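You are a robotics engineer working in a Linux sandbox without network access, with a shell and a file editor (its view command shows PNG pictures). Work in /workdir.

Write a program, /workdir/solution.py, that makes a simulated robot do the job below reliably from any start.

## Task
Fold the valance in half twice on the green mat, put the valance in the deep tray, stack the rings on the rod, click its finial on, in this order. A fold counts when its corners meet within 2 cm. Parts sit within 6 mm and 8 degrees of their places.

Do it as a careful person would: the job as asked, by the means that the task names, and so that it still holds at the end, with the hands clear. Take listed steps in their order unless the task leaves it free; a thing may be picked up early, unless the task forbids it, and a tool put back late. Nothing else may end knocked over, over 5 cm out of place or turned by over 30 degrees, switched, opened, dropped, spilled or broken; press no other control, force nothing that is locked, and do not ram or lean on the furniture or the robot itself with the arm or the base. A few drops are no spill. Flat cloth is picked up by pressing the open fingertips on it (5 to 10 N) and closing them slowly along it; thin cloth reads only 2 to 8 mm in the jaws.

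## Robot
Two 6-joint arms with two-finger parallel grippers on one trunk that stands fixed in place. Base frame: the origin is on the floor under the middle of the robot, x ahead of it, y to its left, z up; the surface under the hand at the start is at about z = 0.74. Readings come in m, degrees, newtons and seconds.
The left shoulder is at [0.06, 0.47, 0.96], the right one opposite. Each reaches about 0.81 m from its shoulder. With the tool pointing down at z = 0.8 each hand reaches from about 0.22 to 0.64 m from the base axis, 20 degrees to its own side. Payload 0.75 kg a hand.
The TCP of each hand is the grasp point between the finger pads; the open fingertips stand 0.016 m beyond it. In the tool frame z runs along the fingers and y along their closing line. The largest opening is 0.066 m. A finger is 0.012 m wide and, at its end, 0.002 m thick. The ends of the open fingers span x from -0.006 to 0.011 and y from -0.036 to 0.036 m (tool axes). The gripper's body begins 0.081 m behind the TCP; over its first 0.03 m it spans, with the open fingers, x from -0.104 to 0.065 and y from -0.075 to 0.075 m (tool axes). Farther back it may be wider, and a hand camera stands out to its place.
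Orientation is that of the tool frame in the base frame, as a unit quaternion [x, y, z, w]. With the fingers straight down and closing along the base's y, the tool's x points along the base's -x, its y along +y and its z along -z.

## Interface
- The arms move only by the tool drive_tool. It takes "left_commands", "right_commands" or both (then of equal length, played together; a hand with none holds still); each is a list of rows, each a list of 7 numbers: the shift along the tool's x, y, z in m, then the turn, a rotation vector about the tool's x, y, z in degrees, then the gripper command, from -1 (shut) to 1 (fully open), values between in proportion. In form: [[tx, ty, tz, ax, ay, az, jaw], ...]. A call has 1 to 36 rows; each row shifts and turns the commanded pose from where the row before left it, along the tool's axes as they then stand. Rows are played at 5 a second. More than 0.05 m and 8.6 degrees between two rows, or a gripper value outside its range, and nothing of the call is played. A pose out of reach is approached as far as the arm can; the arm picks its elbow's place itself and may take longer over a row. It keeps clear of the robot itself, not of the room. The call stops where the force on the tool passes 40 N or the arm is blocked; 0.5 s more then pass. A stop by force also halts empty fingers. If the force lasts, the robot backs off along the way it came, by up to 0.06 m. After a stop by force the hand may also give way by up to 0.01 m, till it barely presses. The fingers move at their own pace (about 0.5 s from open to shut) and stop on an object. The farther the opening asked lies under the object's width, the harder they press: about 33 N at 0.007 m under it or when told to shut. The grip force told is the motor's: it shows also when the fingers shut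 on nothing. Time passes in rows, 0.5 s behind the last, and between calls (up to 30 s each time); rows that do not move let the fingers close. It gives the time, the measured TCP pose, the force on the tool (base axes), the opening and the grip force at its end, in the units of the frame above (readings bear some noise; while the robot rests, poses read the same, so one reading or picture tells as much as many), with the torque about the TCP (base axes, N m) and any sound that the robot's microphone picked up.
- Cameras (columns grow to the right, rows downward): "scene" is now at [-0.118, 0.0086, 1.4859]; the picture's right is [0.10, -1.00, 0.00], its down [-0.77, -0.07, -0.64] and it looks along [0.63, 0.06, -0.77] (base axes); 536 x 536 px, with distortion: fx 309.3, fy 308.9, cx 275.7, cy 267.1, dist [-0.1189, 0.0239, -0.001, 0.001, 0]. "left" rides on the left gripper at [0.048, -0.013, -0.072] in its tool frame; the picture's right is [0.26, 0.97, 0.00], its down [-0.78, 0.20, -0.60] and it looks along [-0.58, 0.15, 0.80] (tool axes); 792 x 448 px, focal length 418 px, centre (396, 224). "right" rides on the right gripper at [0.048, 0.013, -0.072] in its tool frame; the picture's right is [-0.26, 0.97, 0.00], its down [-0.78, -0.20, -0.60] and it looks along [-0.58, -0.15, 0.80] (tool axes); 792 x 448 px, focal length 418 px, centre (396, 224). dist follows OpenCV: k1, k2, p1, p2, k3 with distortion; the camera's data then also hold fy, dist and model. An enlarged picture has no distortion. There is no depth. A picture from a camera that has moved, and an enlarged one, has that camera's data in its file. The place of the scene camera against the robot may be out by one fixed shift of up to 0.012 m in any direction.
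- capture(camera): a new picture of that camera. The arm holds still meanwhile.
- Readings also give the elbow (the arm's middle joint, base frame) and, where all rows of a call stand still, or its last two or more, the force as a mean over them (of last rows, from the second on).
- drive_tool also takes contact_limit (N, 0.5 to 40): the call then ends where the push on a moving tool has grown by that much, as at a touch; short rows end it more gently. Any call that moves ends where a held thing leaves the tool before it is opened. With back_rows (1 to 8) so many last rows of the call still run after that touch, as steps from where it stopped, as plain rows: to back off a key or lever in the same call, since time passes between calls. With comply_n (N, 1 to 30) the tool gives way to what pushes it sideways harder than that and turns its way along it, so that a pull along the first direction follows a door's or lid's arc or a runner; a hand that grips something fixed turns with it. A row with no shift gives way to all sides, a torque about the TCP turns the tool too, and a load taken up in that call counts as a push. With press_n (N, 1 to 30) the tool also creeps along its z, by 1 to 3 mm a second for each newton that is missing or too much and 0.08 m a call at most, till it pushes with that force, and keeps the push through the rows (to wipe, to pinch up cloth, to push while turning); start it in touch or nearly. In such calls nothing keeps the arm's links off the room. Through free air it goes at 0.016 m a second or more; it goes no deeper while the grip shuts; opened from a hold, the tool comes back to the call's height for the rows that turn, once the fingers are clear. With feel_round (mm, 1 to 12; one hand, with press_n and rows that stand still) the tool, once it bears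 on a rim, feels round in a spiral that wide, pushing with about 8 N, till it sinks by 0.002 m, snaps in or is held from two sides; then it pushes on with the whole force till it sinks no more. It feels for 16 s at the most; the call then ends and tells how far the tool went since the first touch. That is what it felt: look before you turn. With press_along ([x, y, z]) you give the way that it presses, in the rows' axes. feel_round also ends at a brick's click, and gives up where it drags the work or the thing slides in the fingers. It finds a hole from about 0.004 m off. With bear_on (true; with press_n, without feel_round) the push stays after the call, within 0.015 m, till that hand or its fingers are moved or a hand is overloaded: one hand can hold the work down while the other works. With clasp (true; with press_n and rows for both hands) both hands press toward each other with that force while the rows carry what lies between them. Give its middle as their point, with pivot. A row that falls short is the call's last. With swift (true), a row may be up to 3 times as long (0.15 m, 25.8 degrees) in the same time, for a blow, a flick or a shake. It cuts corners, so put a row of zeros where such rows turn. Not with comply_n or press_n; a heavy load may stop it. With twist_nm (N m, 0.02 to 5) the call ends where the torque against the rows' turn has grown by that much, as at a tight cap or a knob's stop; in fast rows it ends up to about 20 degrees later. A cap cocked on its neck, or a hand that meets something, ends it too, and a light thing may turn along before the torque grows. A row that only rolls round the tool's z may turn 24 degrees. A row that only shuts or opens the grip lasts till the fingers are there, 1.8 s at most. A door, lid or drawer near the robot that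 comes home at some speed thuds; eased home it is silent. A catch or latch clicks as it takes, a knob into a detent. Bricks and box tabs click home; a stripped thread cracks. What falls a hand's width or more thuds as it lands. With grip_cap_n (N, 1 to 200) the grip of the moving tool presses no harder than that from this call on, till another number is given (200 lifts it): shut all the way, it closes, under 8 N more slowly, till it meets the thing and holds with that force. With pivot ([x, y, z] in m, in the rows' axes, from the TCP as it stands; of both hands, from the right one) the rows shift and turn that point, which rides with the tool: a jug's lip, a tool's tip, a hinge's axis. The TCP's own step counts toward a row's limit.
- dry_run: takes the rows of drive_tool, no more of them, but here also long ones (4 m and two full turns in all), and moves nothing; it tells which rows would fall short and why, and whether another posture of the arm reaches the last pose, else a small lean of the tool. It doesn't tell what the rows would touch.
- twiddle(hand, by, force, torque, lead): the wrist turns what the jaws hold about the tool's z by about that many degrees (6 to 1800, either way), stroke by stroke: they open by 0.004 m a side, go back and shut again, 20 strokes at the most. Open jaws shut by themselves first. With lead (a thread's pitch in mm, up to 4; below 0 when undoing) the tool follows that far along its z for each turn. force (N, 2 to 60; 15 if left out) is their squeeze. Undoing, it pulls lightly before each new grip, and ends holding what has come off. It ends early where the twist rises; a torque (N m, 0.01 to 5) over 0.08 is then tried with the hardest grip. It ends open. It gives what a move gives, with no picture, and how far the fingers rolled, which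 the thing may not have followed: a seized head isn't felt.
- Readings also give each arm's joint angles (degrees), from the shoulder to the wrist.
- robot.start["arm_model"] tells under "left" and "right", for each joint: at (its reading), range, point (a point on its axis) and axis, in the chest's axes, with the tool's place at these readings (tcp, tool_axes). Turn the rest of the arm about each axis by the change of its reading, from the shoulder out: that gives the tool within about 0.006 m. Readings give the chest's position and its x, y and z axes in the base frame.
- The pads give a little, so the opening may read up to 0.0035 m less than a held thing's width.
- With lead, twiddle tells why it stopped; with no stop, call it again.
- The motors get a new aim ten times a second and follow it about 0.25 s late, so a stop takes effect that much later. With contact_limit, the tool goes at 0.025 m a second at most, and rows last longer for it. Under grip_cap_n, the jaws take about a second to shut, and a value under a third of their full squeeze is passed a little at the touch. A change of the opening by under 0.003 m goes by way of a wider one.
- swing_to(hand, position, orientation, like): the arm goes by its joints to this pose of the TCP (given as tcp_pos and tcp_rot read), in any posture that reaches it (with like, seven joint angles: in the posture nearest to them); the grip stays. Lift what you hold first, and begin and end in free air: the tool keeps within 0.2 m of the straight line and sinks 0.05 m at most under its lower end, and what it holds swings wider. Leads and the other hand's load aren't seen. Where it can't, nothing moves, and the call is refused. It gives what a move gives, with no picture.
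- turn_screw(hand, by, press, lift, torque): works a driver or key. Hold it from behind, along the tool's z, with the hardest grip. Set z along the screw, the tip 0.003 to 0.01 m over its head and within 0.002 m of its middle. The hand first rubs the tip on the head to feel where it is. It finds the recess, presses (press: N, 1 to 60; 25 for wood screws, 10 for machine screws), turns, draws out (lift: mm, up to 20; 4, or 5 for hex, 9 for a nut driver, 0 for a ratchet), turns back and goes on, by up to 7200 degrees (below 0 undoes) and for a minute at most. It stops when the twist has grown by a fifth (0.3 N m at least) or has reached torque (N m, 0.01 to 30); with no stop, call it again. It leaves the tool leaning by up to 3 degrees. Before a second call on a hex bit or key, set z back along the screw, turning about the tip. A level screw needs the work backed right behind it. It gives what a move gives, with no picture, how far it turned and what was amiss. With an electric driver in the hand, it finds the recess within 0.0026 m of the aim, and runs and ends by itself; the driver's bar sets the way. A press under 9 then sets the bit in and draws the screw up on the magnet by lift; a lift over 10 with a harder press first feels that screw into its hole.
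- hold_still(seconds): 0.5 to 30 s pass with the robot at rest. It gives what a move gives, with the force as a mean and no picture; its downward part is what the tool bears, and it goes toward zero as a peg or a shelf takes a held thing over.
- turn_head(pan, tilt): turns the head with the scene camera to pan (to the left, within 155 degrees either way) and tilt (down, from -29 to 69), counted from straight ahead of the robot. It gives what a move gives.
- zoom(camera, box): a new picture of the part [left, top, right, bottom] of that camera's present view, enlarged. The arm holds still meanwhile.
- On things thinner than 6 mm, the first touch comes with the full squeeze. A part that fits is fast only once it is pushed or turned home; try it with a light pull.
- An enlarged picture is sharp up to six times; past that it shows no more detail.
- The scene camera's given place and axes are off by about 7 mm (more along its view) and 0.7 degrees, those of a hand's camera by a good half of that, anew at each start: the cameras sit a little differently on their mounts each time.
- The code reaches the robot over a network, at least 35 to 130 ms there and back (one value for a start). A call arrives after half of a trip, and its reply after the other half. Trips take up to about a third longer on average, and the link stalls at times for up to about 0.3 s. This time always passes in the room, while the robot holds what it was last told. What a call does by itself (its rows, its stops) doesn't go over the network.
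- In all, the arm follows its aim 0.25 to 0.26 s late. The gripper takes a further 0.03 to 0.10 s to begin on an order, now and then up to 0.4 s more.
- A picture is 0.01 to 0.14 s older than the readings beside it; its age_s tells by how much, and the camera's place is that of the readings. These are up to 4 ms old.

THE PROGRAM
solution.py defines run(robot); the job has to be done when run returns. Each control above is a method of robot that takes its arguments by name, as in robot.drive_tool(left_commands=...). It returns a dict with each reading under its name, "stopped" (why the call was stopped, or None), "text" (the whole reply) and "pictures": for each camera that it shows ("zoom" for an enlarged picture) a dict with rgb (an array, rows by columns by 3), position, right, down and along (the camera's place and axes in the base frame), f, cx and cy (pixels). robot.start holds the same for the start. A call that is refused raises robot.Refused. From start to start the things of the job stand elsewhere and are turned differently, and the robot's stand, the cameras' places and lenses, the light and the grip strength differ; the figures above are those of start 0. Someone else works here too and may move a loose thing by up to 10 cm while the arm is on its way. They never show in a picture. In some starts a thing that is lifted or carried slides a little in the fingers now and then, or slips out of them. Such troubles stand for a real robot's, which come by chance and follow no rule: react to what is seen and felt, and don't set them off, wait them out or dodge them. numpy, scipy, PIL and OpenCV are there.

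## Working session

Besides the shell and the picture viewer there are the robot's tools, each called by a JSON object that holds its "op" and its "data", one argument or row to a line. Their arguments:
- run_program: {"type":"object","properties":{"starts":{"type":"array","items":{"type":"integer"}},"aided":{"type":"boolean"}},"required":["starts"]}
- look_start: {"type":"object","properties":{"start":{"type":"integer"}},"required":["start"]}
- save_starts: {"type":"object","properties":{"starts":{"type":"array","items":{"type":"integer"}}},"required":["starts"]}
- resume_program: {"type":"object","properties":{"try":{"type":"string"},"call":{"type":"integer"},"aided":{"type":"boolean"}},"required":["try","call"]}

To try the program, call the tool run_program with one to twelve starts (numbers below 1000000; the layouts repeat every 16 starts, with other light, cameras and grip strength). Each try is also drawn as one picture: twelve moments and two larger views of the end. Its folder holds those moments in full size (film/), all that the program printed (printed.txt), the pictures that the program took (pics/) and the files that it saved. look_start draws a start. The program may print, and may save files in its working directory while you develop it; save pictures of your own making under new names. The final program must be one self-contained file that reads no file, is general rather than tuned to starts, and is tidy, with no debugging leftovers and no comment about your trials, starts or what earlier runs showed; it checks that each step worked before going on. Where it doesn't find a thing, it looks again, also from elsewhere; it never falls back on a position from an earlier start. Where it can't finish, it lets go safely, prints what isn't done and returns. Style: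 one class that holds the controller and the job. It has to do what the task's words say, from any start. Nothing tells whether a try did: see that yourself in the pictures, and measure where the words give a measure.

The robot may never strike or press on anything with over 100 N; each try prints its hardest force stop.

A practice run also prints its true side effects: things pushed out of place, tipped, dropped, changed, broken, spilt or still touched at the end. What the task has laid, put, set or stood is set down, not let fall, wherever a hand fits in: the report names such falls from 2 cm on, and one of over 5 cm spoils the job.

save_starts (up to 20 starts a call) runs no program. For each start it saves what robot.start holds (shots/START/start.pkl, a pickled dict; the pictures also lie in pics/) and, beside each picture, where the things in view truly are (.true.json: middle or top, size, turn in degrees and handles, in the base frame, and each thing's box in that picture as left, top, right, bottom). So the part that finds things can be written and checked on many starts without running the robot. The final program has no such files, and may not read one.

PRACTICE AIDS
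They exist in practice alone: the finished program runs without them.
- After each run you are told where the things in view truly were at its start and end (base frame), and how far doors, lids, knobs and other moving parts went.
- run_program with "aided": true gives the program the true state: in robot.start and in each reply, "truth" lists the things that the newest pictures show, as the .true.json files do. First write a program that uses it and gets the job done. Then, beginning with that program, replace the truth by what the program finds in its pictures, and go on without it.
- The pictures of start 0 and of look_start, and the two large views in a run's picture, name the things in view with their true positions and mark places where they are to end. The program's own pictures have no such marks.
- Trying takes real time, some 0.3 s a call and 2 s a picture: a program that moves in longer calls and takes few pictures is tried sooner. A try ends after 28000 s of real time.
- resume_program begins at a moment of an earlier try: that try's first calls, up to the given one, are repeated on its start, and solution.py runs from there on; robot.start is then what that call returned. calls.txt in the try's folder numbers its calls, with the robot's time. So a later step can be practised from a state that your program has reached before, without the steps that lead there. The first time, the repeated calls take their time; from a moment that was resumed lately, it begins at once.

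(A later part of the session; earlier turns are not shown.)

```bash
cd /workdir; ls; wc -l src/*; cat mk.sh; cat src/00_head.py src/10_geom.py src/20_cam.py
```

```text
__pycache__
base.py
dev.py
e1.py
e10.py
e11.py
e12.py
e13.py
e14.py
e15.py
e16.py
e17.py
e18.py
e19.py
e2.py
e20.py
e21.py
e22.py
e23.py
e24.py
e25.py
e26.py
e27.py
e28.py
e29.py
e3.py
e30.py
e31.py
e32.py
e33.py
e34.py
e35.py
e36.py
e4.py
e5.py
e6.py
e7.py
e8.py
e9.py
fitarm.py
grid.py
mk.sh
pics
runs
sheet.py
shots
solution.py
src
start0
t.py
t_aim.py
t_cal.py
t_cl.py
t_cl2.py
t_col.py
t_fin.py
t_flap.py
t_fr.py
t_geo.py
t_hov.py
t_lay.py
t_loc.py
t_loc2.py
t_prof.py
t_st.py
tips.py
tools.py
v
   68 src/00_head.py
   55 src/10_geom.py
  123 src/20_cam.py
   91 src/30_arm.py
  142 src/40_move.py
   58 src/50_look.py
  117 src/53_locate.py
   77 src/55_find.py
  203 src/60_cloth.py
  298 src/70_rings.py
 1232 total
#!/bin/bash
# mk.sh exp.py : development build
cd /workdir; cat src/[0-8]*.py dev.py $1 > solution.py; python3 -m py_compile solution.py
"""Open out and fold a valance, lay it in the deep tray, stack the rings on the rod, click the finial on.

All places are kept in the frame of the cutting mat, whose printed grid serves to correct the
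cameras and, through the hand cameras, the arms.  Poses are 4 x 4 matrices; a hand's pose is that
of the point between its fingertips.
"""
import cv2
import numpy as np
from scipy import ndimage
from scipy.optimize import least_squares
from scipy.spatial.transform import Rotation

HANDS = ("left", "right")
UP = np.array([0.0, 0.0, 1.0])
MAT_Z = 0.74
MAT_RGB = np.array([85.0, 122.0, 88.0], np.float32)   # pictures are balanced to give the mat this colour
GRID = 0.05
MAX_GAP = 0.066
TIP = np.array([0.003, 0.0, 0.016])   # middle of the fingertips in the tool frame
PRESS = 0.002                         # how far below the surface the fingertips are sent, for 5 to 10 N
REACH = 0.578                         # shoulder to wrist, with the elbow still a little bent

VALANCE = np.array([0.477, 0.347])
RUMPLED = 0.96                        # part of its length that a rumpled edge spans
SKEW = 0.004
DEEP_TRAY = np.array([0.30, 0.24, 0.03])
RING_TRAY = np.array([0.21, 0.15, 0.009])
TRAY_FLOOR, TRAY_RIM = 0.005, 0.005
RING_RADIUS, RING_HEIGHT = 0.021, 0.0105
BASE_RADIUS, BASE_HEIGHT = 0.040, 0.0155
SHAFT_RADIUS, SHAFT_TOP, PEG_TOP = 0.0113, 0.078, 0.089
FINIAL = ((0.015, 0), (0.0167, 0.003), (0.017, 0.018), (0.0132, 0.027), (0.006, 0.031))   # radius and height
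PARTS = {"ring": (RING_RADIUS, RING_HEIGHT / 2, 0.0008),   # radius, its height, and that of the fingertips
         "finial": (0.0165, 0.014, 0.0055)}
LIKE_ENOUGH = {"ring": 0.55, "finial": 0.5, "rod": 0.55, "deep tray": 0.8, "ring tray": 0.8}


class Failed(Exception):
    """A step could not be finished."""


class Slipped(Exception):
    """The cloth is not, or no longer, in both hands."""


class Job:
    def __init__(self, robot):
        self.robot = robot
        self.state = robot.start
        self.phase = None                                  # where the grid's lines lie
        self.scene_error = np.eye(4)
        self.gains = {}
        self.stacked = 0
        self.misses = []
        self.shoulder, self.links = {}, {}
        for hand in HANDS:
            model = robot.start["arm_model"][hand]
            points = np.array([model["point"][i] for i in (1, 3, 5)] + [model["tcp"]])
            self.shoulder[hand] = points[0] + robot.start["chest position"]
            self.links[hand] = np.linalg.norm(np.diff(points, axis=0), axis=1)
        self.errors = {hand: np.zeros(19) for hand in HANDS}
        self.sightings = {hand: [] for hand in HANDS}
        self.tip_pixels = {}
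        self.command = {hand: self.reading(hand) for hand in HANDS}
        self.goal = {hand: self.where(hand) for hand in HANDS}
        self.adrift = set(HANDS)                           # hands whose command isn't known exactly
        self.gap = {hand: MAX_GAP for hand in HANDS}

    # ------------------------------------------------------------------ geometry

    @staticmethod
    def pose(position=(0, 0, 0), axes=np.eye(3)):
        pose = np.eye(4)
        pose[:3, :3], pose[:3, 3] = axes, position
        return pose

    @staticmethod
    def turn(vector):
        return cv2.Rodrigues(np.asarray(vector, float))[0]

    @staticmethod
    def turn_of(axes):
        return Rotation.from_matrix(axes).as_rotvec()

    @staticmethod
    def unit(vector):
        vector = np.asarray(vector, float)
        return vector / max(np.linalg.norm(vector), 1e-12)

    @staticmethod
    def at(point, height):
        """The point over the given one at this height above the mat."""
        return np.array([point[0], point[1], MAT_Z + height])

    @staticmethod
    def left_of(direction):
        return np.array([-direction[1], direction[0]])

    @staticmethod
    def heading(yaw):
        return np.array([np.cos(np.radians(yaw)), np.sin(np.radians(yaw))])

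    @staticmethod
    def yaw_of(direction):
        return np.degrees(np.arctan2(direction[1], direction[0]))

    def shifted(self, pose, shift):
        return self.pose(pose[:3, 3] + shift, pose[:3, :3])

    def between(self, first, second, part):
        turn = self.turn_of(second[:3, :3] @ first[:3, :3].T)
        return self.pose(first[:3, 3] + part * (second[:3, 3] - first[:3, 3]),
                         self.turn(part * turn) @ first[:3, :3])

    def apart(self, first, second):
        """Distance and angle in degrees between two poses."""
        return (np.linalg.norm(second[:3, 3] - first[:3, 3]),
                np.degrees(np.linalg.norm(self.turn_of(first[:3, :3].T @ second[:3, :3]))))

    def downward(self, position, yaw=0.0, lean=0.0, roll=0.0):
        """Fingers down, the hand camera looking along yaw; the fingertips lean that way and roll to the left of it."""
        return self.pose(position, Rotation.from_euler("ZXY", [yaw, roll, 180 - lean], degrees=True).as_matrix())

    # ------------------------------------------------------------------ cameras

    def camera_pose(self, picture):
        axes = np.stack([picture["right"], picture["down"], picture["along"]], axis=1)
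        return self.pose(picture["position"], Rotation.from_matrix(axes).as_matrix())

    @staticmethod
    def rays(view, pixels):
        """Directions of pixels in the camera's own axes."""
        pixels = np.asarray(pixels, float).reshape(-1, 2) + 0.5
        return np.c_[(pixels - (view["cx"], view["cy"])) / view["f"], np.ones(len(pixels))]

    @staticmethod
    def project(view, points):
        local = (np.asarray(points, float) - view["pose"][:3, 3]) @ view["pose"][:3, :3]
        depth = np.maximum(local[..., 2:], 1e-3)
        return local[..., :2] / depth * view["f"] + (view["cx"] - 0.5, view["cy"] - 0.5)

    def on_level(self, view, pixels, height):
        """Where the rays of pixels meet the level at this height above the mat."""
        rays = self.rays(view, pixels) @ view["pose"][:3, :3].T
        origin = view["pose"][:3, 3]
        return origin + rays * (MAT_Z + height - origin[2]) / np.minimum(rays[:, 2:], -1e-3)

    @staticmethod
    def colours(rgb):
        """Logarithms of red, green and blue as multiples of the mat's."""
        return cv2.split(np.log((cv2.GaussianBlur(rgb, (0, 0), 0.8) + 3) / (MAT_RGB + 3)))

    def is_mat(self, rgb):
        red, green, blue = self.colours(rgb)
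        return (np.abs(red - green) < 0.24) & (np.abs(blue - green) < 0.2) & (green > -1.2)

    def balanced(self, camera, rgb):
        """The picture without the camera's colour cast; at first the mat is taken to be its greenest bright part."""
        rgb = rgb.astype(np.float32)
        if camera not in self.gains:
            red, green, blue = self.colours(cv2.GaussianBlur(rgb, (0, 0), 2))
            bright = green > np.percentile(green, 90) - 0.9
            tint = np.stack([red - green, blue - green], axis=-1)[bright]
            greenest = tint[:, 0] + 0.25 * tint[:, 1]
            self.gains[camera] = MAT_RGB / np.median(rgb[bright][greenest < np.percentile(greenest, 15)], axis=0)
        clipped = rgb > 248
        mat = self.is_mat(rgb * self.gains[camera]) & ~clipped.any(axis=2)
        if mat.mean() > 0.05:
            self.gains[camera] = MAT_RGB / np.median(rgb[mat], axis=0)
        rgb *= self.gains[camera]
        return np.where(clipped, rgb.max(axis=2, keepdims=True), rgb)

    def grid_marks(self, view):
        """Rays to the middles of the mat's lines, and the normals of the planes that hold the lines."""
        inside = ndimage.binary_erosion(self.is_mat(view["rgb"]), iterations=5)
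        if inside.sum() < 500:
            return np.zeros((0, 3)), np.zeros((0, 3))
        level = np.log(view["rgb"].sum(axis=2) + 30)
        gx, gy, gxx, gxy, gyy = (ndimage.gaussian_filter(level, 1.6, order=order)
                                 for order in ((0, 1), (1, 0), (0, 2), (1, 1), (2, 0)))
        weight = np.hypot((gxx - gyy) / 2, gxy) * inside * (gxx + gyy < 0)
        angle = np.arctan2(-cv2.GaussianBlur(2 * gxy * weight, (0, 0), 3),
                           -cv2.GaussianBlur((gxx - gyy) * weight, (0, 0), 3)) / 2
        nx, ny = np.cos(angle), np.sin(angle)
        bend = gxx * nx * nx + 2 * gxy * nx * ny + gyy * ny * ny
        offset = -(gx * nx + gy * ny) / np.minimum(bend, -1e-9)
        crest = inside & (bend < -3 * np.median(np.abs(bend[inside]))) & (np.abs(offset) < 0.6)
        _, labels, stats, _ = cv2.connectedComponentsWithStats(crest.astype(np.uint8))
        crest &= (stats[:, 4] >= 10)[labels]
        rows, columns = np.nonzero(crest)
        pixels = np.c_[columns + (offset * nx)[crest], rows + (offset * ny)[crest]]
        rays = self.rays(view, pixels)
        normals = np.cross(rays, self.rays(view, pixels + np.c_[-ny[crest], nx[crest]]))
        return rays, normals / np.linalg.norm(normals, axis=1, keepdims=True)

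    def level_by_grid(self, rays, normals, axes):
        """Camera axes in which the mat's lines run along x and y."""
        for width in (0.12, 0.08, 0.05, 0.04, 0.03, 0.03):
            turned = normals @ axes.T
            along = np.eye(3)[(np.abs(turned[:, 1]) < np.abs(turned[:, 0])).astype(int)]
            miss = (turned * along).sum(axis=1)
            weight = ((rays @ axes.T)[:, 2] < -0.3) / (1 + (miss / width) ** 2) ** 2
            slope = np.cross(turned, along)
            step = np.linalg.solve(slope.T @ (slope * weight[:, None]) + 0.3 * np.eye(3), slope.T @ (weight * miss))
            axes = self.turn(-step) @ axes
        return axes

    def fit_grid(self, views, guess, rough):
        """The pose near the guess from which the views show the mat's grid, or None."""
        rays, normals = (np.vstack(part) for part in zip(*map(self.grid_marks, views)))
        if len(rays) < 300:
            return None
        axes = self.level_by_grid(rays, normals, guess[:3, :3]) if rough else guess[:3, :3]
        turned = np.abs(normals @ axes.T)[:, :2]
        keep = (turned.min(axis=1) < 0.12) & ((rays @ axes.T)[:, 2] < -0.35)
        rays, across = rays[keep], turned[keep].argmax(axis=1)
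        if np.bincount(across, minlength=2).min() < 100:
            return None
        each, sides = np.arange(len(rays)), np.eye(3)[across]
        down = rays @ axes.T
        spread = down[:, :2] / -down[:, 2:]
        heights = guess[2, 3] - MAT_Z + np.arange(-0.025, 0.025, 0.001)
        waves = np.exp(2j * np.pi / GRID * np.outer(heights, spread[each, across]) - (spread ** 2).sum(axis=1) / 2)
        sums = waves @ sides[:, :2]
        best = np.abs(sums).sum(axis=1).argmax()
        place = np.r_[-np.angle(sums[best]) * GRID / (2 * np.pi), heights[best]]
        for width in (8, 6, 4, 3, 2, 1.5, 1, 1):
            down = rays @ axes.T
            spread = down[:, :2] / -down[:, 2:]
            slant = spread[each, across]
            miss = (place[across] + place[2] * slant + GRID / 2) % GRID - GRID / 2
            pixel = place[2] * np.sqrt((1 + (spread ** 2).sum(axis=1)) * (1 + slant ** 2)) / views[0]["f"]
            weight = 1 / (pixel * (1 + (miss / width / np.maximum(0.001, 0.7 * pixel)) ** 2)) ** 2
            push = place[2] * (sides + np.outer(slant, UP)) / -down[:, 2:]
            slope = np.c_[np.cross(down, push), sides[:, :2], slant]
            normal = slope.T @ (slope * weight[:, None]) + 1e3 * np.eye(6)
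            step = -np.linalg.solve(normal, slope.T @ (weight * miss))
            axes, place = self.turn(step[:3]) @ axes, place + step[3:]
        doubt = np.sqrt(np.diag(np.linalg.inv(normal)))
        if np.mean(np.abs(miss) < 1.2 * pixel) < 0.9 or doubt[:3].max() > 0.002 or doubt[3:].max() > 0.0012:
            return None
        if self.phase is None:
            self.phase = guess[:2, 3] - place[:2]
        shift = (place[:2] + self.phase - guess[:2, 3] + GRID / 2) % GRID - GRID / 2
        return self.pose(self.at(guess[:2, 3] + shift, place[2]), axes)
```

```bash
cd /workdir; cat src/30_arm.py src/40_move.py
```

```text
    # ------------------------------------------------------------------ arm model

    def reading(self, hand):
        return self.pose(self.state[hand + "_tcp_pos"], Rotation.from_quat(self.state[hand + "_tcp_rot"]).as_matrix())

    def joints(self, hand, tool):
        """Axis of each joint, and a point on it, with the tool at this pose and the elbow up."""
        upper, fore, palm = self.links[hand]
        shoulder, wrist = self.shoulder[hand], tool[:3, 3] - palm * tool[:3, 2]
        span = min(np.linalg.norm(wrist - shoulder), upper + fore - 1e-4)
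        out = self.unit(wrist - shoulder)
        hinge = self.unit(np.cross(UP, out))
        foot = (span ** 2 + upper ** 2 - fore ** 2) / (2 * span)
        elbow = shoulder + foot * out + np.sqrt(max(upper ** 2 - foot ** 2, 0)) * np.cross(out, hinge)
        forearm = self.unit(wrist - elbow)
        return [(UP, shoulder), (hinge, shoulder), (hinge, elbow), (forearm, wrist),
                (self.unit(np.cross(forearm, tool[:3, 2])), wrist), (tool[:3, 2], wrist)]

    def arm_error(self, hand, joints, errors):
        """The motion that takes the tool from where it is read to where it is."""
        shoulder, elbow = joints[0][1], joints[2][1]
        tilt = self.turn([*errors[9:11], 0])
        motion = self.pose(shoulder - tilt @ shoulder + errors[6:9], tilt)
        stretch = {2: errors[11] * self.unit(elbow - shoulder), 3: errors[12] * joints[3][0]}
        for index, (axis, point) in enumerate(joints):
            turn = self.turn(axis * errors[index])
            motion = motion @ self.pose(point - turn @ point + stretch.get(index, 0), turn)
        return motion

    def true_pose(self, hand, read):
        return self.arm_error(hand, self.joints(hand, read), self.errors[hand]) @ read @ self.pose(TIP)

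    def command_for(self, hand, pose):
        tool = read = pose @ self.pose(-TIP)
        for _ in range(4):
            read = np.linalg.inv(self.arm_error(hand, self.joints(hand, read), self.errors[hand])) @ tool
        return read

    def where(self, hand):
        return self.true_pose(hand, self.reading(hand))

    def mounted(self, mount, errors):
        """The hand camera's true pose in the tool frame, from the one that is told."""
        return self.pose(mount[:3, 3] + errors[13:16], self.turn(errors[16:19]) @ mount[:3, :3])

    def fit_arm(self, hand):
        """Joint offsets, link lengths and camera mount that explain all that the hand camera has seen."""
        usual = np.repeat([0.03, 0.06, 0.008, 0.005, 0.001, 0.005, 0.007], [3, 3, 3, 2, 2, 3, 3])

        def misses(errors):
            parts = [errors / usual]
            for read, joints, mount, seen in self.sightings[hand]:
                camera = self.arm_error(hand, joints, errors) @ read @ self.mounted(mount, errors)
                parts += [(camera[:3, 3] - seen[:3, 3]) / 0.0004,
                          cv2.Rodrigues(camera[:3, :3] @ seen[:3, :3].T)[0].ravel() / 0.0015]
            if hand in self.tip_pixels:
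                view, pixels = self.tip_pixels[hand]
                camera = dict(view, pose=self.mounted(view["mount"], errors))
                parts.append((self.project(camera, self.tip_corners(hand)) - pixels).ravel() / 2)
            return np.concatenate(parts)

        wanted = self.command_for(hand, self.goal[hand])
        self.errors[hand] = least_squares(misses, self.errors[hand], x_scale=usual, loss="soft_l1", f_scale=2,
                                          max_nfev=15).x
        self.goal[hand] = self.true_pose(hand, wanted)

    @staticmethod
    def tip_corners(hand):
        """The four inner corners of the open fingertips in the tool frame."""
        side = (MAX_GAP / 2 + 0.0006) * (1 if hand == "left" else -1)
        return TIP + [(0.0048, -side, 0), (-0.0048, -side, 0), (0.0048, side, 0), (-0.0048, side, 0)]

    def find_tips(self, hand, views):
        """Find the open fingertips: what stays dark in views of different backgrounds."""
        rgb = np.array([cv2.GaussianBlur(view["rgb"], (0, 0), 0.7) for view in views], np.float32)
        green = np.sort(rgb[..., 1] - 0.5 * rgb[..., 0], axis=0)[-2]
        dark = green < 0.55 * np.median(green[:60])
        flip = 1 if hand == "left" else -1
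        expected = self.project(dict(views[0], pose=self.mounted(views[0]["mount"], self.errors[hand])),
                                self.tip_corners(hand))
        rows, columns = np.nonzero(ndimage.binary_opening(dark))
        points, pixels = np.c_[columns, rows], []
        for near, way in zip(expected, ((1, -1), (1, 0.25), (-0.3, -1), (-1, -0.15))):
            close = points[np.abs(points - near).max(axis=1) < 55]
            if not len(close):
                return
            score = close @ (way[0] * flip, way[1])
            pixels.append(close[score > score.max() - 0.7].mean(axis=0))
        if np.abs(pixels - expected).max() < 45:
            self.tip_pixels[hand] = ({key: views[0][key] for key in ("f", "cx", "cy", "mount")}, np.array(pixels))

    # ------------------------------------------------------------------ moving

    def joint_change(self, joints, start, end):
        """The small turns of the joints that take the tool from start to end."""
        columns = [np.r_[np.cross(axis, start[:3, 3] - point), axis] for axis, point in joints]
        motion = np.r_[end[:3, 3] - start[:3, 3], self.turn_of(end[:3, :3] @ start[:3, :3].T)]
        return np.linalg.lstsq(np.transpose(columns), motion, rcond=3e-3)[0]

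    @staticmethod
    def slack(joints):
        """How far each joint rests from its command after turning forward, and after turning back."""
        weight = joints[5][1] + 0.1 * joints[5][0]
        arm, forearm = (np.linalg.norm((weight - joints[index][1])[:2]) for index in (1, 2))
        sag = [0, min(2.8 * arm - 0.24, 1.2), np.clip(7.7 * forearm - 1.5, 0.4, 1.4), 0, 0, 0.05]
        friction = [np.interp(arm, (0.35, 0.6), (0.35, 0.15)), min(0.1 + 1.3 * arm, 0.78), 0.5, 0.2, 0.18, 0.35]
        return np.radians(np.subtract(sag, friction)), np.radians(np.add(sag, friction))

    def commands(self, hand, poses, insist):
        """Commands that lead the poses by as much as the joints will stay behind."""
        last, command, commands = self.reading(hand), self.command[hand], []
        lag = self.joint_change(self.joints(hand, last), command, last)
        for pose in poses:
            if pose is not None:
                wanted = self.command_for(hand, pose)
                joints = self.joints(hand, wanted)
                low, high = self.slack(joints)
                if insist:
                    low, high = np.minimum(low, lag), np.maximum(high, lag)
                lag = np.clip(lag - 8 * self.joint_change(joints, last, wanted), low, high)
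                led = self.arm_error(hand, joints, np.r_[-lag, np.zeros(13)]) @ wanted
                length, angle = self.apart(command, led)
                last, command = wanted, self.between(command, led, 1 / max(1, length / 0.049, angle / 8.4))
            commands.append(command)
        return commands

    def row(self, start, end, gap):
        shift = start[:3, :3].T @ (end[:3, 3] - start[:3, 3])
        turn = np.degrees(self.turn_of(start[:3, :3].T @ end[:3, :3]))
        return [float(value) for value in (*shift, *turn, np.clip(2 * gap / MAX_GAP - 1, -1, 1))]

    def play(self, steps, insist=False, **options):
        """Play one call of (pose, gap) steps for each hand named; no pose holds still.  True if it ran to its end."""
        rows, ends = {}, {}
        for hand, own in steps.items():
            poses, gaps = zip(*own)
            commands = [self.command[hand]] + self.commands(hand, poses, insist)
            rows[hand + "_commands"] = [self.row(*step) for step in zip(commands, commands[1:], gaps)]
            ends[hand] = commands[-1]
        self.state = self.robot.drive_tool(**rows, **options)
        whole = not self.state["stopped"] and "out of reach" not in self.state["text"]
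        for hand, own in steps.items():
            self.gap[hand] = own[-1][1]
            if whole and "press_n" not in options:
                self.command[hand] = ends[hand]
                self.goal[hand] = ([self.goal[hand]] + [pose for pose, _ in own if pose is not None])[-1]
            else:
                self.command[hand], self.goal[hand] = self.reading(hand), self.where(hand)
                self.adrift.add(hand)
        return whole

    def move(self, paths, speed=0.2, gap=None, rest=0, **options):
        """Take the hands together through their lists of poses, the jaws going to gap on the way."""
        poses = {hand: [self.goal[hand]] + (path if isinstance(path, list) else [path]) for hand, path in paths.items()}
        steps = {hand: [] for hand in paths}
        for leg in range(len(next(iter(poses.values()))) - 1):
            length, angle = np.max([self.apart(*own[leg:leg + 2]) for own in poses.values()], axis=0)
            count = int(np.ceil(max(1, angle / 7.5, 5 * length / speed) - 1e-3))
            for hand, own in poses.items():
                steps[hand] += [(self.between(own[leg], own[leg + 1], (index + 1) / count),
                                 self.gap[hand] if gap is None else gap) for index in range(count)]
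        steps = {hand: own + own[-1:] * rest for hand, own in steps.items()}
        for first in range(0, len(next(iter(steps.values()))), 36):
            if not self.play({hand: own[first:first + 36] for hand, own in steps.items()}, **options):
                return False
        return True

    def settle(self, hands, within=0.001, tries=3):
        """Take out what the joints' friction has left between the hands and their goals."""
        for _ in range(tries):
            off = [hand for hand in hands if self.apart(self.where(hand), self.goal[hand])[0] > within]
            if not off:
                break
            self.play({hand: [(self.goal[hand], self.gap[hand])] for hand in off}, insist=True)

    def grip(self, hands, gap, rows=1, **options):
        """Bring the jaws to this gap, evenly over so many rows."""
        return self.play({hand: [(None, own) for own in np.linspace(self.gap[hand], gap, rows + 1)[1:]]
                          for hand in hands}, **options)

    def anchor(self, hand):
        """After a stop the robot's command isn't known exactly; in free air, set it anew."""
        if hand in self.adrift:
            command = self.command_for(hand, self.goal[hand])
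            self.state = self.robot.swing_to(hand=hand, position=command[:3, 3].tolist(),
                                             orientation=Rotation.from_matrix(command[:3, :3]).as_quat().tolist(),
                                             like=list(map(float, self.state[hand + "_joint angles"])))
            self.command[hand] = command
            self.adrift.remove(hand)

    def can_reach(self, hand, poses):
        commands = [self.command[hand]] + [self.command_for(hand, pose) for pose in poses]
        rows = [self.row(*step, self.gap[hand]) for step in zip(commands, commands[1:])]
        return "every row is in reach" in self.robot.dry_run(**{hand + "_commands": rows})


    def bearing(self, hand, place):
        return self.yaw_of(place[:2] - self.shoulder[hand][:2])

    def wrist_span(self, hand, pose):
        return np.linalg.norm(pose[:3, 3] - (self.links[hand][2] + TIP[2]) * pose[:3, 2] - self.shoulder[hand])

    def reachable(self, hand, pose, axis=None):
        """The pose, leaning about a level axis by as much as the arm needs to reach it; near the trunk, only sideways."""
        if axis is None:
            outward = (pose[:3, 3] - self.shoulder[hand]) * (np.clip(10 * pose[0, 3] - 3, 0, 1), 1, 0)
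            axis = self.unit(np.cross(outward, UP))
        for lean in np.radians(np.arange(0, 65, 1)):
            leaning = self.pose(pose[:3, 3], self.turn(lean * axis) @ pose[:3, :3])
            if self.wrist_span(hand, leaning) <= REACH:
                break
        return leaning

    def travel(self, poses, gap=None):
        """Go through free air to these poses, turning each wrist the way round that its range allows."""
        paths = {}
        for hand, pose in poses.items():
            ends = self.goal[hand], pose
            twists = [(self.yaw_of(-end[:, 0]) - self.bearing(hand, end[:3, 3]) + 180) % 360 - 180 for end in ends]
            middle = self.between(*ends, 0.5)
            if abs(twists[1] - twists[0]) > 60:
                middle = self.downward(middle[:3, 3], self.bearing(hand, middle[:3, 3]) + np.mean(twists))
            paths[hand] = [self.reachable(hand, middle), pose]
        self.move(paths, speed=0.25, gap=gap)
        for hand in poses:
            self.anchor(hand)

    def rest_pose(self, hand):
        side = 1 if hand == "left" else -1
        return self.downward(self.at((0.24, 0.44 * side), 0.3), -15 * side)

    def park(self, *hands):
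        self.travel({hand: self.rest_pose(hand) for hand in hands})
```

```bash
cd /workdir; cat src/50_look.py src/55_find.py
```

```text
    # ------------------------------------------------------------------ looking

    def hand_view(self, hand, learn=True):
        """A picture of a hand's camera with its true pose; the grid in it improves the arm's model."""
        picture = self.robot.capture(camera=hand)["pictures"][hand]
        read, told = self.reading(hand), self.camera_pose(picture)
        mount, joints = np.linalg.inv(read) @ told, self.joints(hand, read)
        guess = self.arm_error(hand, joints, self.errors[hand]) @ read @ self.mounted(mount, self.errors[hand])
        view = dict(picture, rgb=self.balanced(hand, picture["rgb"]), mount=mount, pose=guess)
        seen = self.fit_grid([view], guess, rough=len(self.sightings[hand]) < 2)
        if seen is not None:
            view["pose"] = seen
            if learn:
                self.sightings[hand].append((read, joints, mount, seen))
                self.fit_arm(hand)
        return view

    def scene_view(self, centre, size):
        """An enlarged picture of the scene camera that is about size wide at centre."""
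        head = self.head
        local = (centre - head["pose"][:3, 3]) @ head["pose"][:3, :3]
        lens = np.array([[head["f"], 0, head["cx"]], [0, head.get("fy", head["f"]), head["cy"]], [0, 0, 1]])
        middle = cv2.projectPoints(local[None], np.zeros(3), np.zeros(3), lens, head.get("dist"))[0].ravel()
        limits = np.array(head["rgb"].shape[1::-1])
        half = np.clip(size / 2 * head["f"] / local[2], limits.min() / 12, limits.min() / 2)
        middle = np.clip(middle, half, limits - half)
        box = [int(round(value)) for value in (*(middle - half), *(middle + half))]
        picture = self.robot.zoom(camera="scene", box=box)["pictures"]["zoom"]
        return dict(picture, rgb=self.balanced("scene", picture["rgb"]), pose=self.camera_pose(picture) @ self.scene_error)

    def top_view(self, view, centre, size, height=0.0, pixel=0.001):
        """The view redrawn from above, and the place on the mat of each of its pixels."""
        steps = (np.arange(round(size / pixel)) + 0.5) * pixel - size / 2
        places = np.stack(np.meshgrid(centre[0] - steps, centre[1] - steps, indexing="ij"), axis=-1)
        pixels = self.project(view, np.dstack([places, np.full(places.shape[:2], MAT_Z + height)])).astype(np.float32)
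        return cv2.remap(view["rgb"], pixels[..., 0], pixels[..., 1], cv2.INTER_LINEAR), places

    def calibrate(self):
        """Show each hand camera the mat from several poses, then set the scene camera right."""
        self.head = dict(self.robot.start["pictures"]["scene"])
        self.head["pose"] = self.camera_pose(self.head)
        views = {hand: [] for hand in HANDS}
        for hand in HANDS:
            self.anchor(hand)
        for x, y, height, yaw, lean in ((0.34, 0.18, 0.19, 10, 0), (0.56, 0.17, 0.15, -25, 25), (0.56, 0.3, 0.16, -70, 0),
                                        (0.42, 0.4, 0.15, -110, 0), (0.3, 0.3, 0.15, -45, -12)):
            self.move({hand: self.downward(self.at((x, y * side), height), yaw * side, lean)
                       for hand, side in zip(HANDS, (1, -1))}, gap=MAX_GAP, rest=1)
            for hand in HANDS:
                views[hand].append(self.hand_view(hand))
        for hand in HANDS:
            self.find_tips(hand, views[hand])
            self.fit_arm(hand)
        self.move({hand: self.rest_pose(hand) for hand in HANDS})
        views = [self.scene_view(self.at(centre, 0), 0.5) for centre in ((0.5, 0.3), (0.55, -0.15))]
        seen = self.fit_grid(views, views[0]["pose"], rough=False)
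        self.scene_error = np.linalg.inv(views[0]["pose"]) @ seen


    # ------------------------------------------------------------------ finding the valance

    @staticmethod
    def disc(radius):
        return cv2.getStructuringElement(cv2.MORPH_ELLIPSE, (2 * int(radius) + 1,) * 2)

    def cloth_mask(self, rgb):
        """The valance in a top view: blue checks and the pale ones next to them."""
        red, green, blue = np.exp(self.colours(rgb))
        checks = ndimage.binary_opening((blue > 1.22 * red) & (blue > 1.22 * green), iterations=2)
        mask = (green ** 2 < 0.8 * red * blue) & (blue > 0.68 * red) & ((blue > 0.7) | (blue > 1.3 * red))
        mask &= ndimage.distance_transform_edt(~checks) < 24
        labels, count = ndimage.label(ndimage.binary_opening(ndimage.binary_fill_holes(mask)))
        if not count or checks.sum() < 300:
            return None
        return labels == 1 + np.argmax(ndimage.sum(checks, labels, np.arange(count) + 1))

    def see_cloth(self, centre, size, height=0.003):
        """The valance's outline, counterclockwise; if it isn't wholly within size of centre, look wider."""
        for centre, size in ((centre, size), ((0.5, 0.0), 1.1)):
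            rgb, places = self.top_view(self.scene_view(self.at(centre, 0), size), centre, size, height)
            mask = self.cloth_mask(rgb)
            if mask is not None and not (mask[[0, -1]].any() or mask[:, [0, -1]].any()):
                break
        if mask is None:
            raise Failed("the valance is not in view")
        contour = max(cv2.findContours(mask.astype(np.uint8), cv2.RETR_EXTERNAL, cv2.CHAIN_APPROX_NONE)[0], key=len)
        return places[contour[:, 0, 1], contour[:, 0, 0]]

    def extreme(self, outline, direction):
        """The tip of an outline in this direction."""
        score = outline @ self.unit(direction)
        return outline[score > score.max() - 0.0015].mean(axis=0) + 0.001 * self.unit(direction)

    def corners(self, outline):
        """Near right, far right, far left and near left corner of an outline that is roughly a rectangle."""
        ahead = self.heading((cv2.minAreaRect(np.float32(outline))[2] + 45) % 90 - 45)
        return np.array([self.extreme(outline, x * ahead + y * self.left_of(ahead))
                         for x, y in ((-1, -1), (1, -1), (1, 1), (-1, 1))])

    def misfit(self, outline, size):
        """By how much the outline's sides differ at most from those of a rectangle of this size, and the part of its area."""
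        corners = self.corners(outline)
        sides = np.linalg.norm(np.roll(corners, -1, axis=0) - corners, axis=1)
        return np.abs(sides - np.tile(size, 2)).max(), cv2.contourArea(np.float32(outline)) / np.prod(size)

    def along(self, outline, corner, way, distance):
        """The point at this distance from a corner along the outline, counterclockwise or not, and the way inward there."""
        line = np.roll(outline, -np.linalg.norm(outline - corner, axis=1).argmin(), axis=0)
        line = np.roll(line[::-1], 1, axis=0) if way < 0 else line
        line = ndimage.gaussian_filter1d(line[:len(line) // 2], 8, axis=0, mode="nearest")
        line[0] = corner
        lengths = np.r_[0, np.cumsum(np.linalg.norm(np.diff(line, axis=0), axis=1))]
        before, point, after = np.transpose([np.interp(distance + np.array([-0.03, 0, 0.03]), lengths, part) for part in line.T])
        return point, way * self.left_of(self.unit(after - before))

    def flap_holds(self, outline):
        """Where to pinch both ends of a short edge whose one corner is folded over, as (point, closing direction), or None."""
        hull = cv2.convexHull(np.float32(outline))[:, 0].astype(float)
        spans = np.linalg.norm(hull[:, None] - hull, axis=2)
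        free, opposite = sorted(hull[list(np.unravel_index(spans.argmax(), spans.shape))], key=lambda end: end[1])
        beside = self.left_of(opposite - free)
        crease_end, other_crease = self.extreme(outline, -beside), self.extreme(outline, beside)
        crease_start = self.extreme(outline, self.left_of(free - crease_end))
        short, long = RUMPLED * VALANCE[::-1] - np.linalg.norm([crease_start - free, crease_end - opposite], axis=1)
        crease = np.linalg.norm(crease_end - crease_start)
        if min(short, long) < 0.08 or abs(np.hypot(short, long) - crease) > 0.04:
            return None
        way, foot = self.unit(crease_end - crease_start), (crease ** 2 + short ** 2 - long ** 2) / (2 * crease)
        tip = crease_start + foot * way + np.sqrt(short ** 2 - foot ** 2) * self.left_of(way)
        holds = {}
        for hand, corner, ends, (inset, margin) in (("left", tip, (crease_end, crease_start), (0.032, 0.023)),
                                                    ("right", free, (other_crease, crease_start), (0.024, 0.028))):
            lengthwise, crosswise = (self.unit(end - corner) for end in ends)
            holds[hand] = (corner + inset * lengthwise + margin * crosswise, lengthwise)
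        return holds
```

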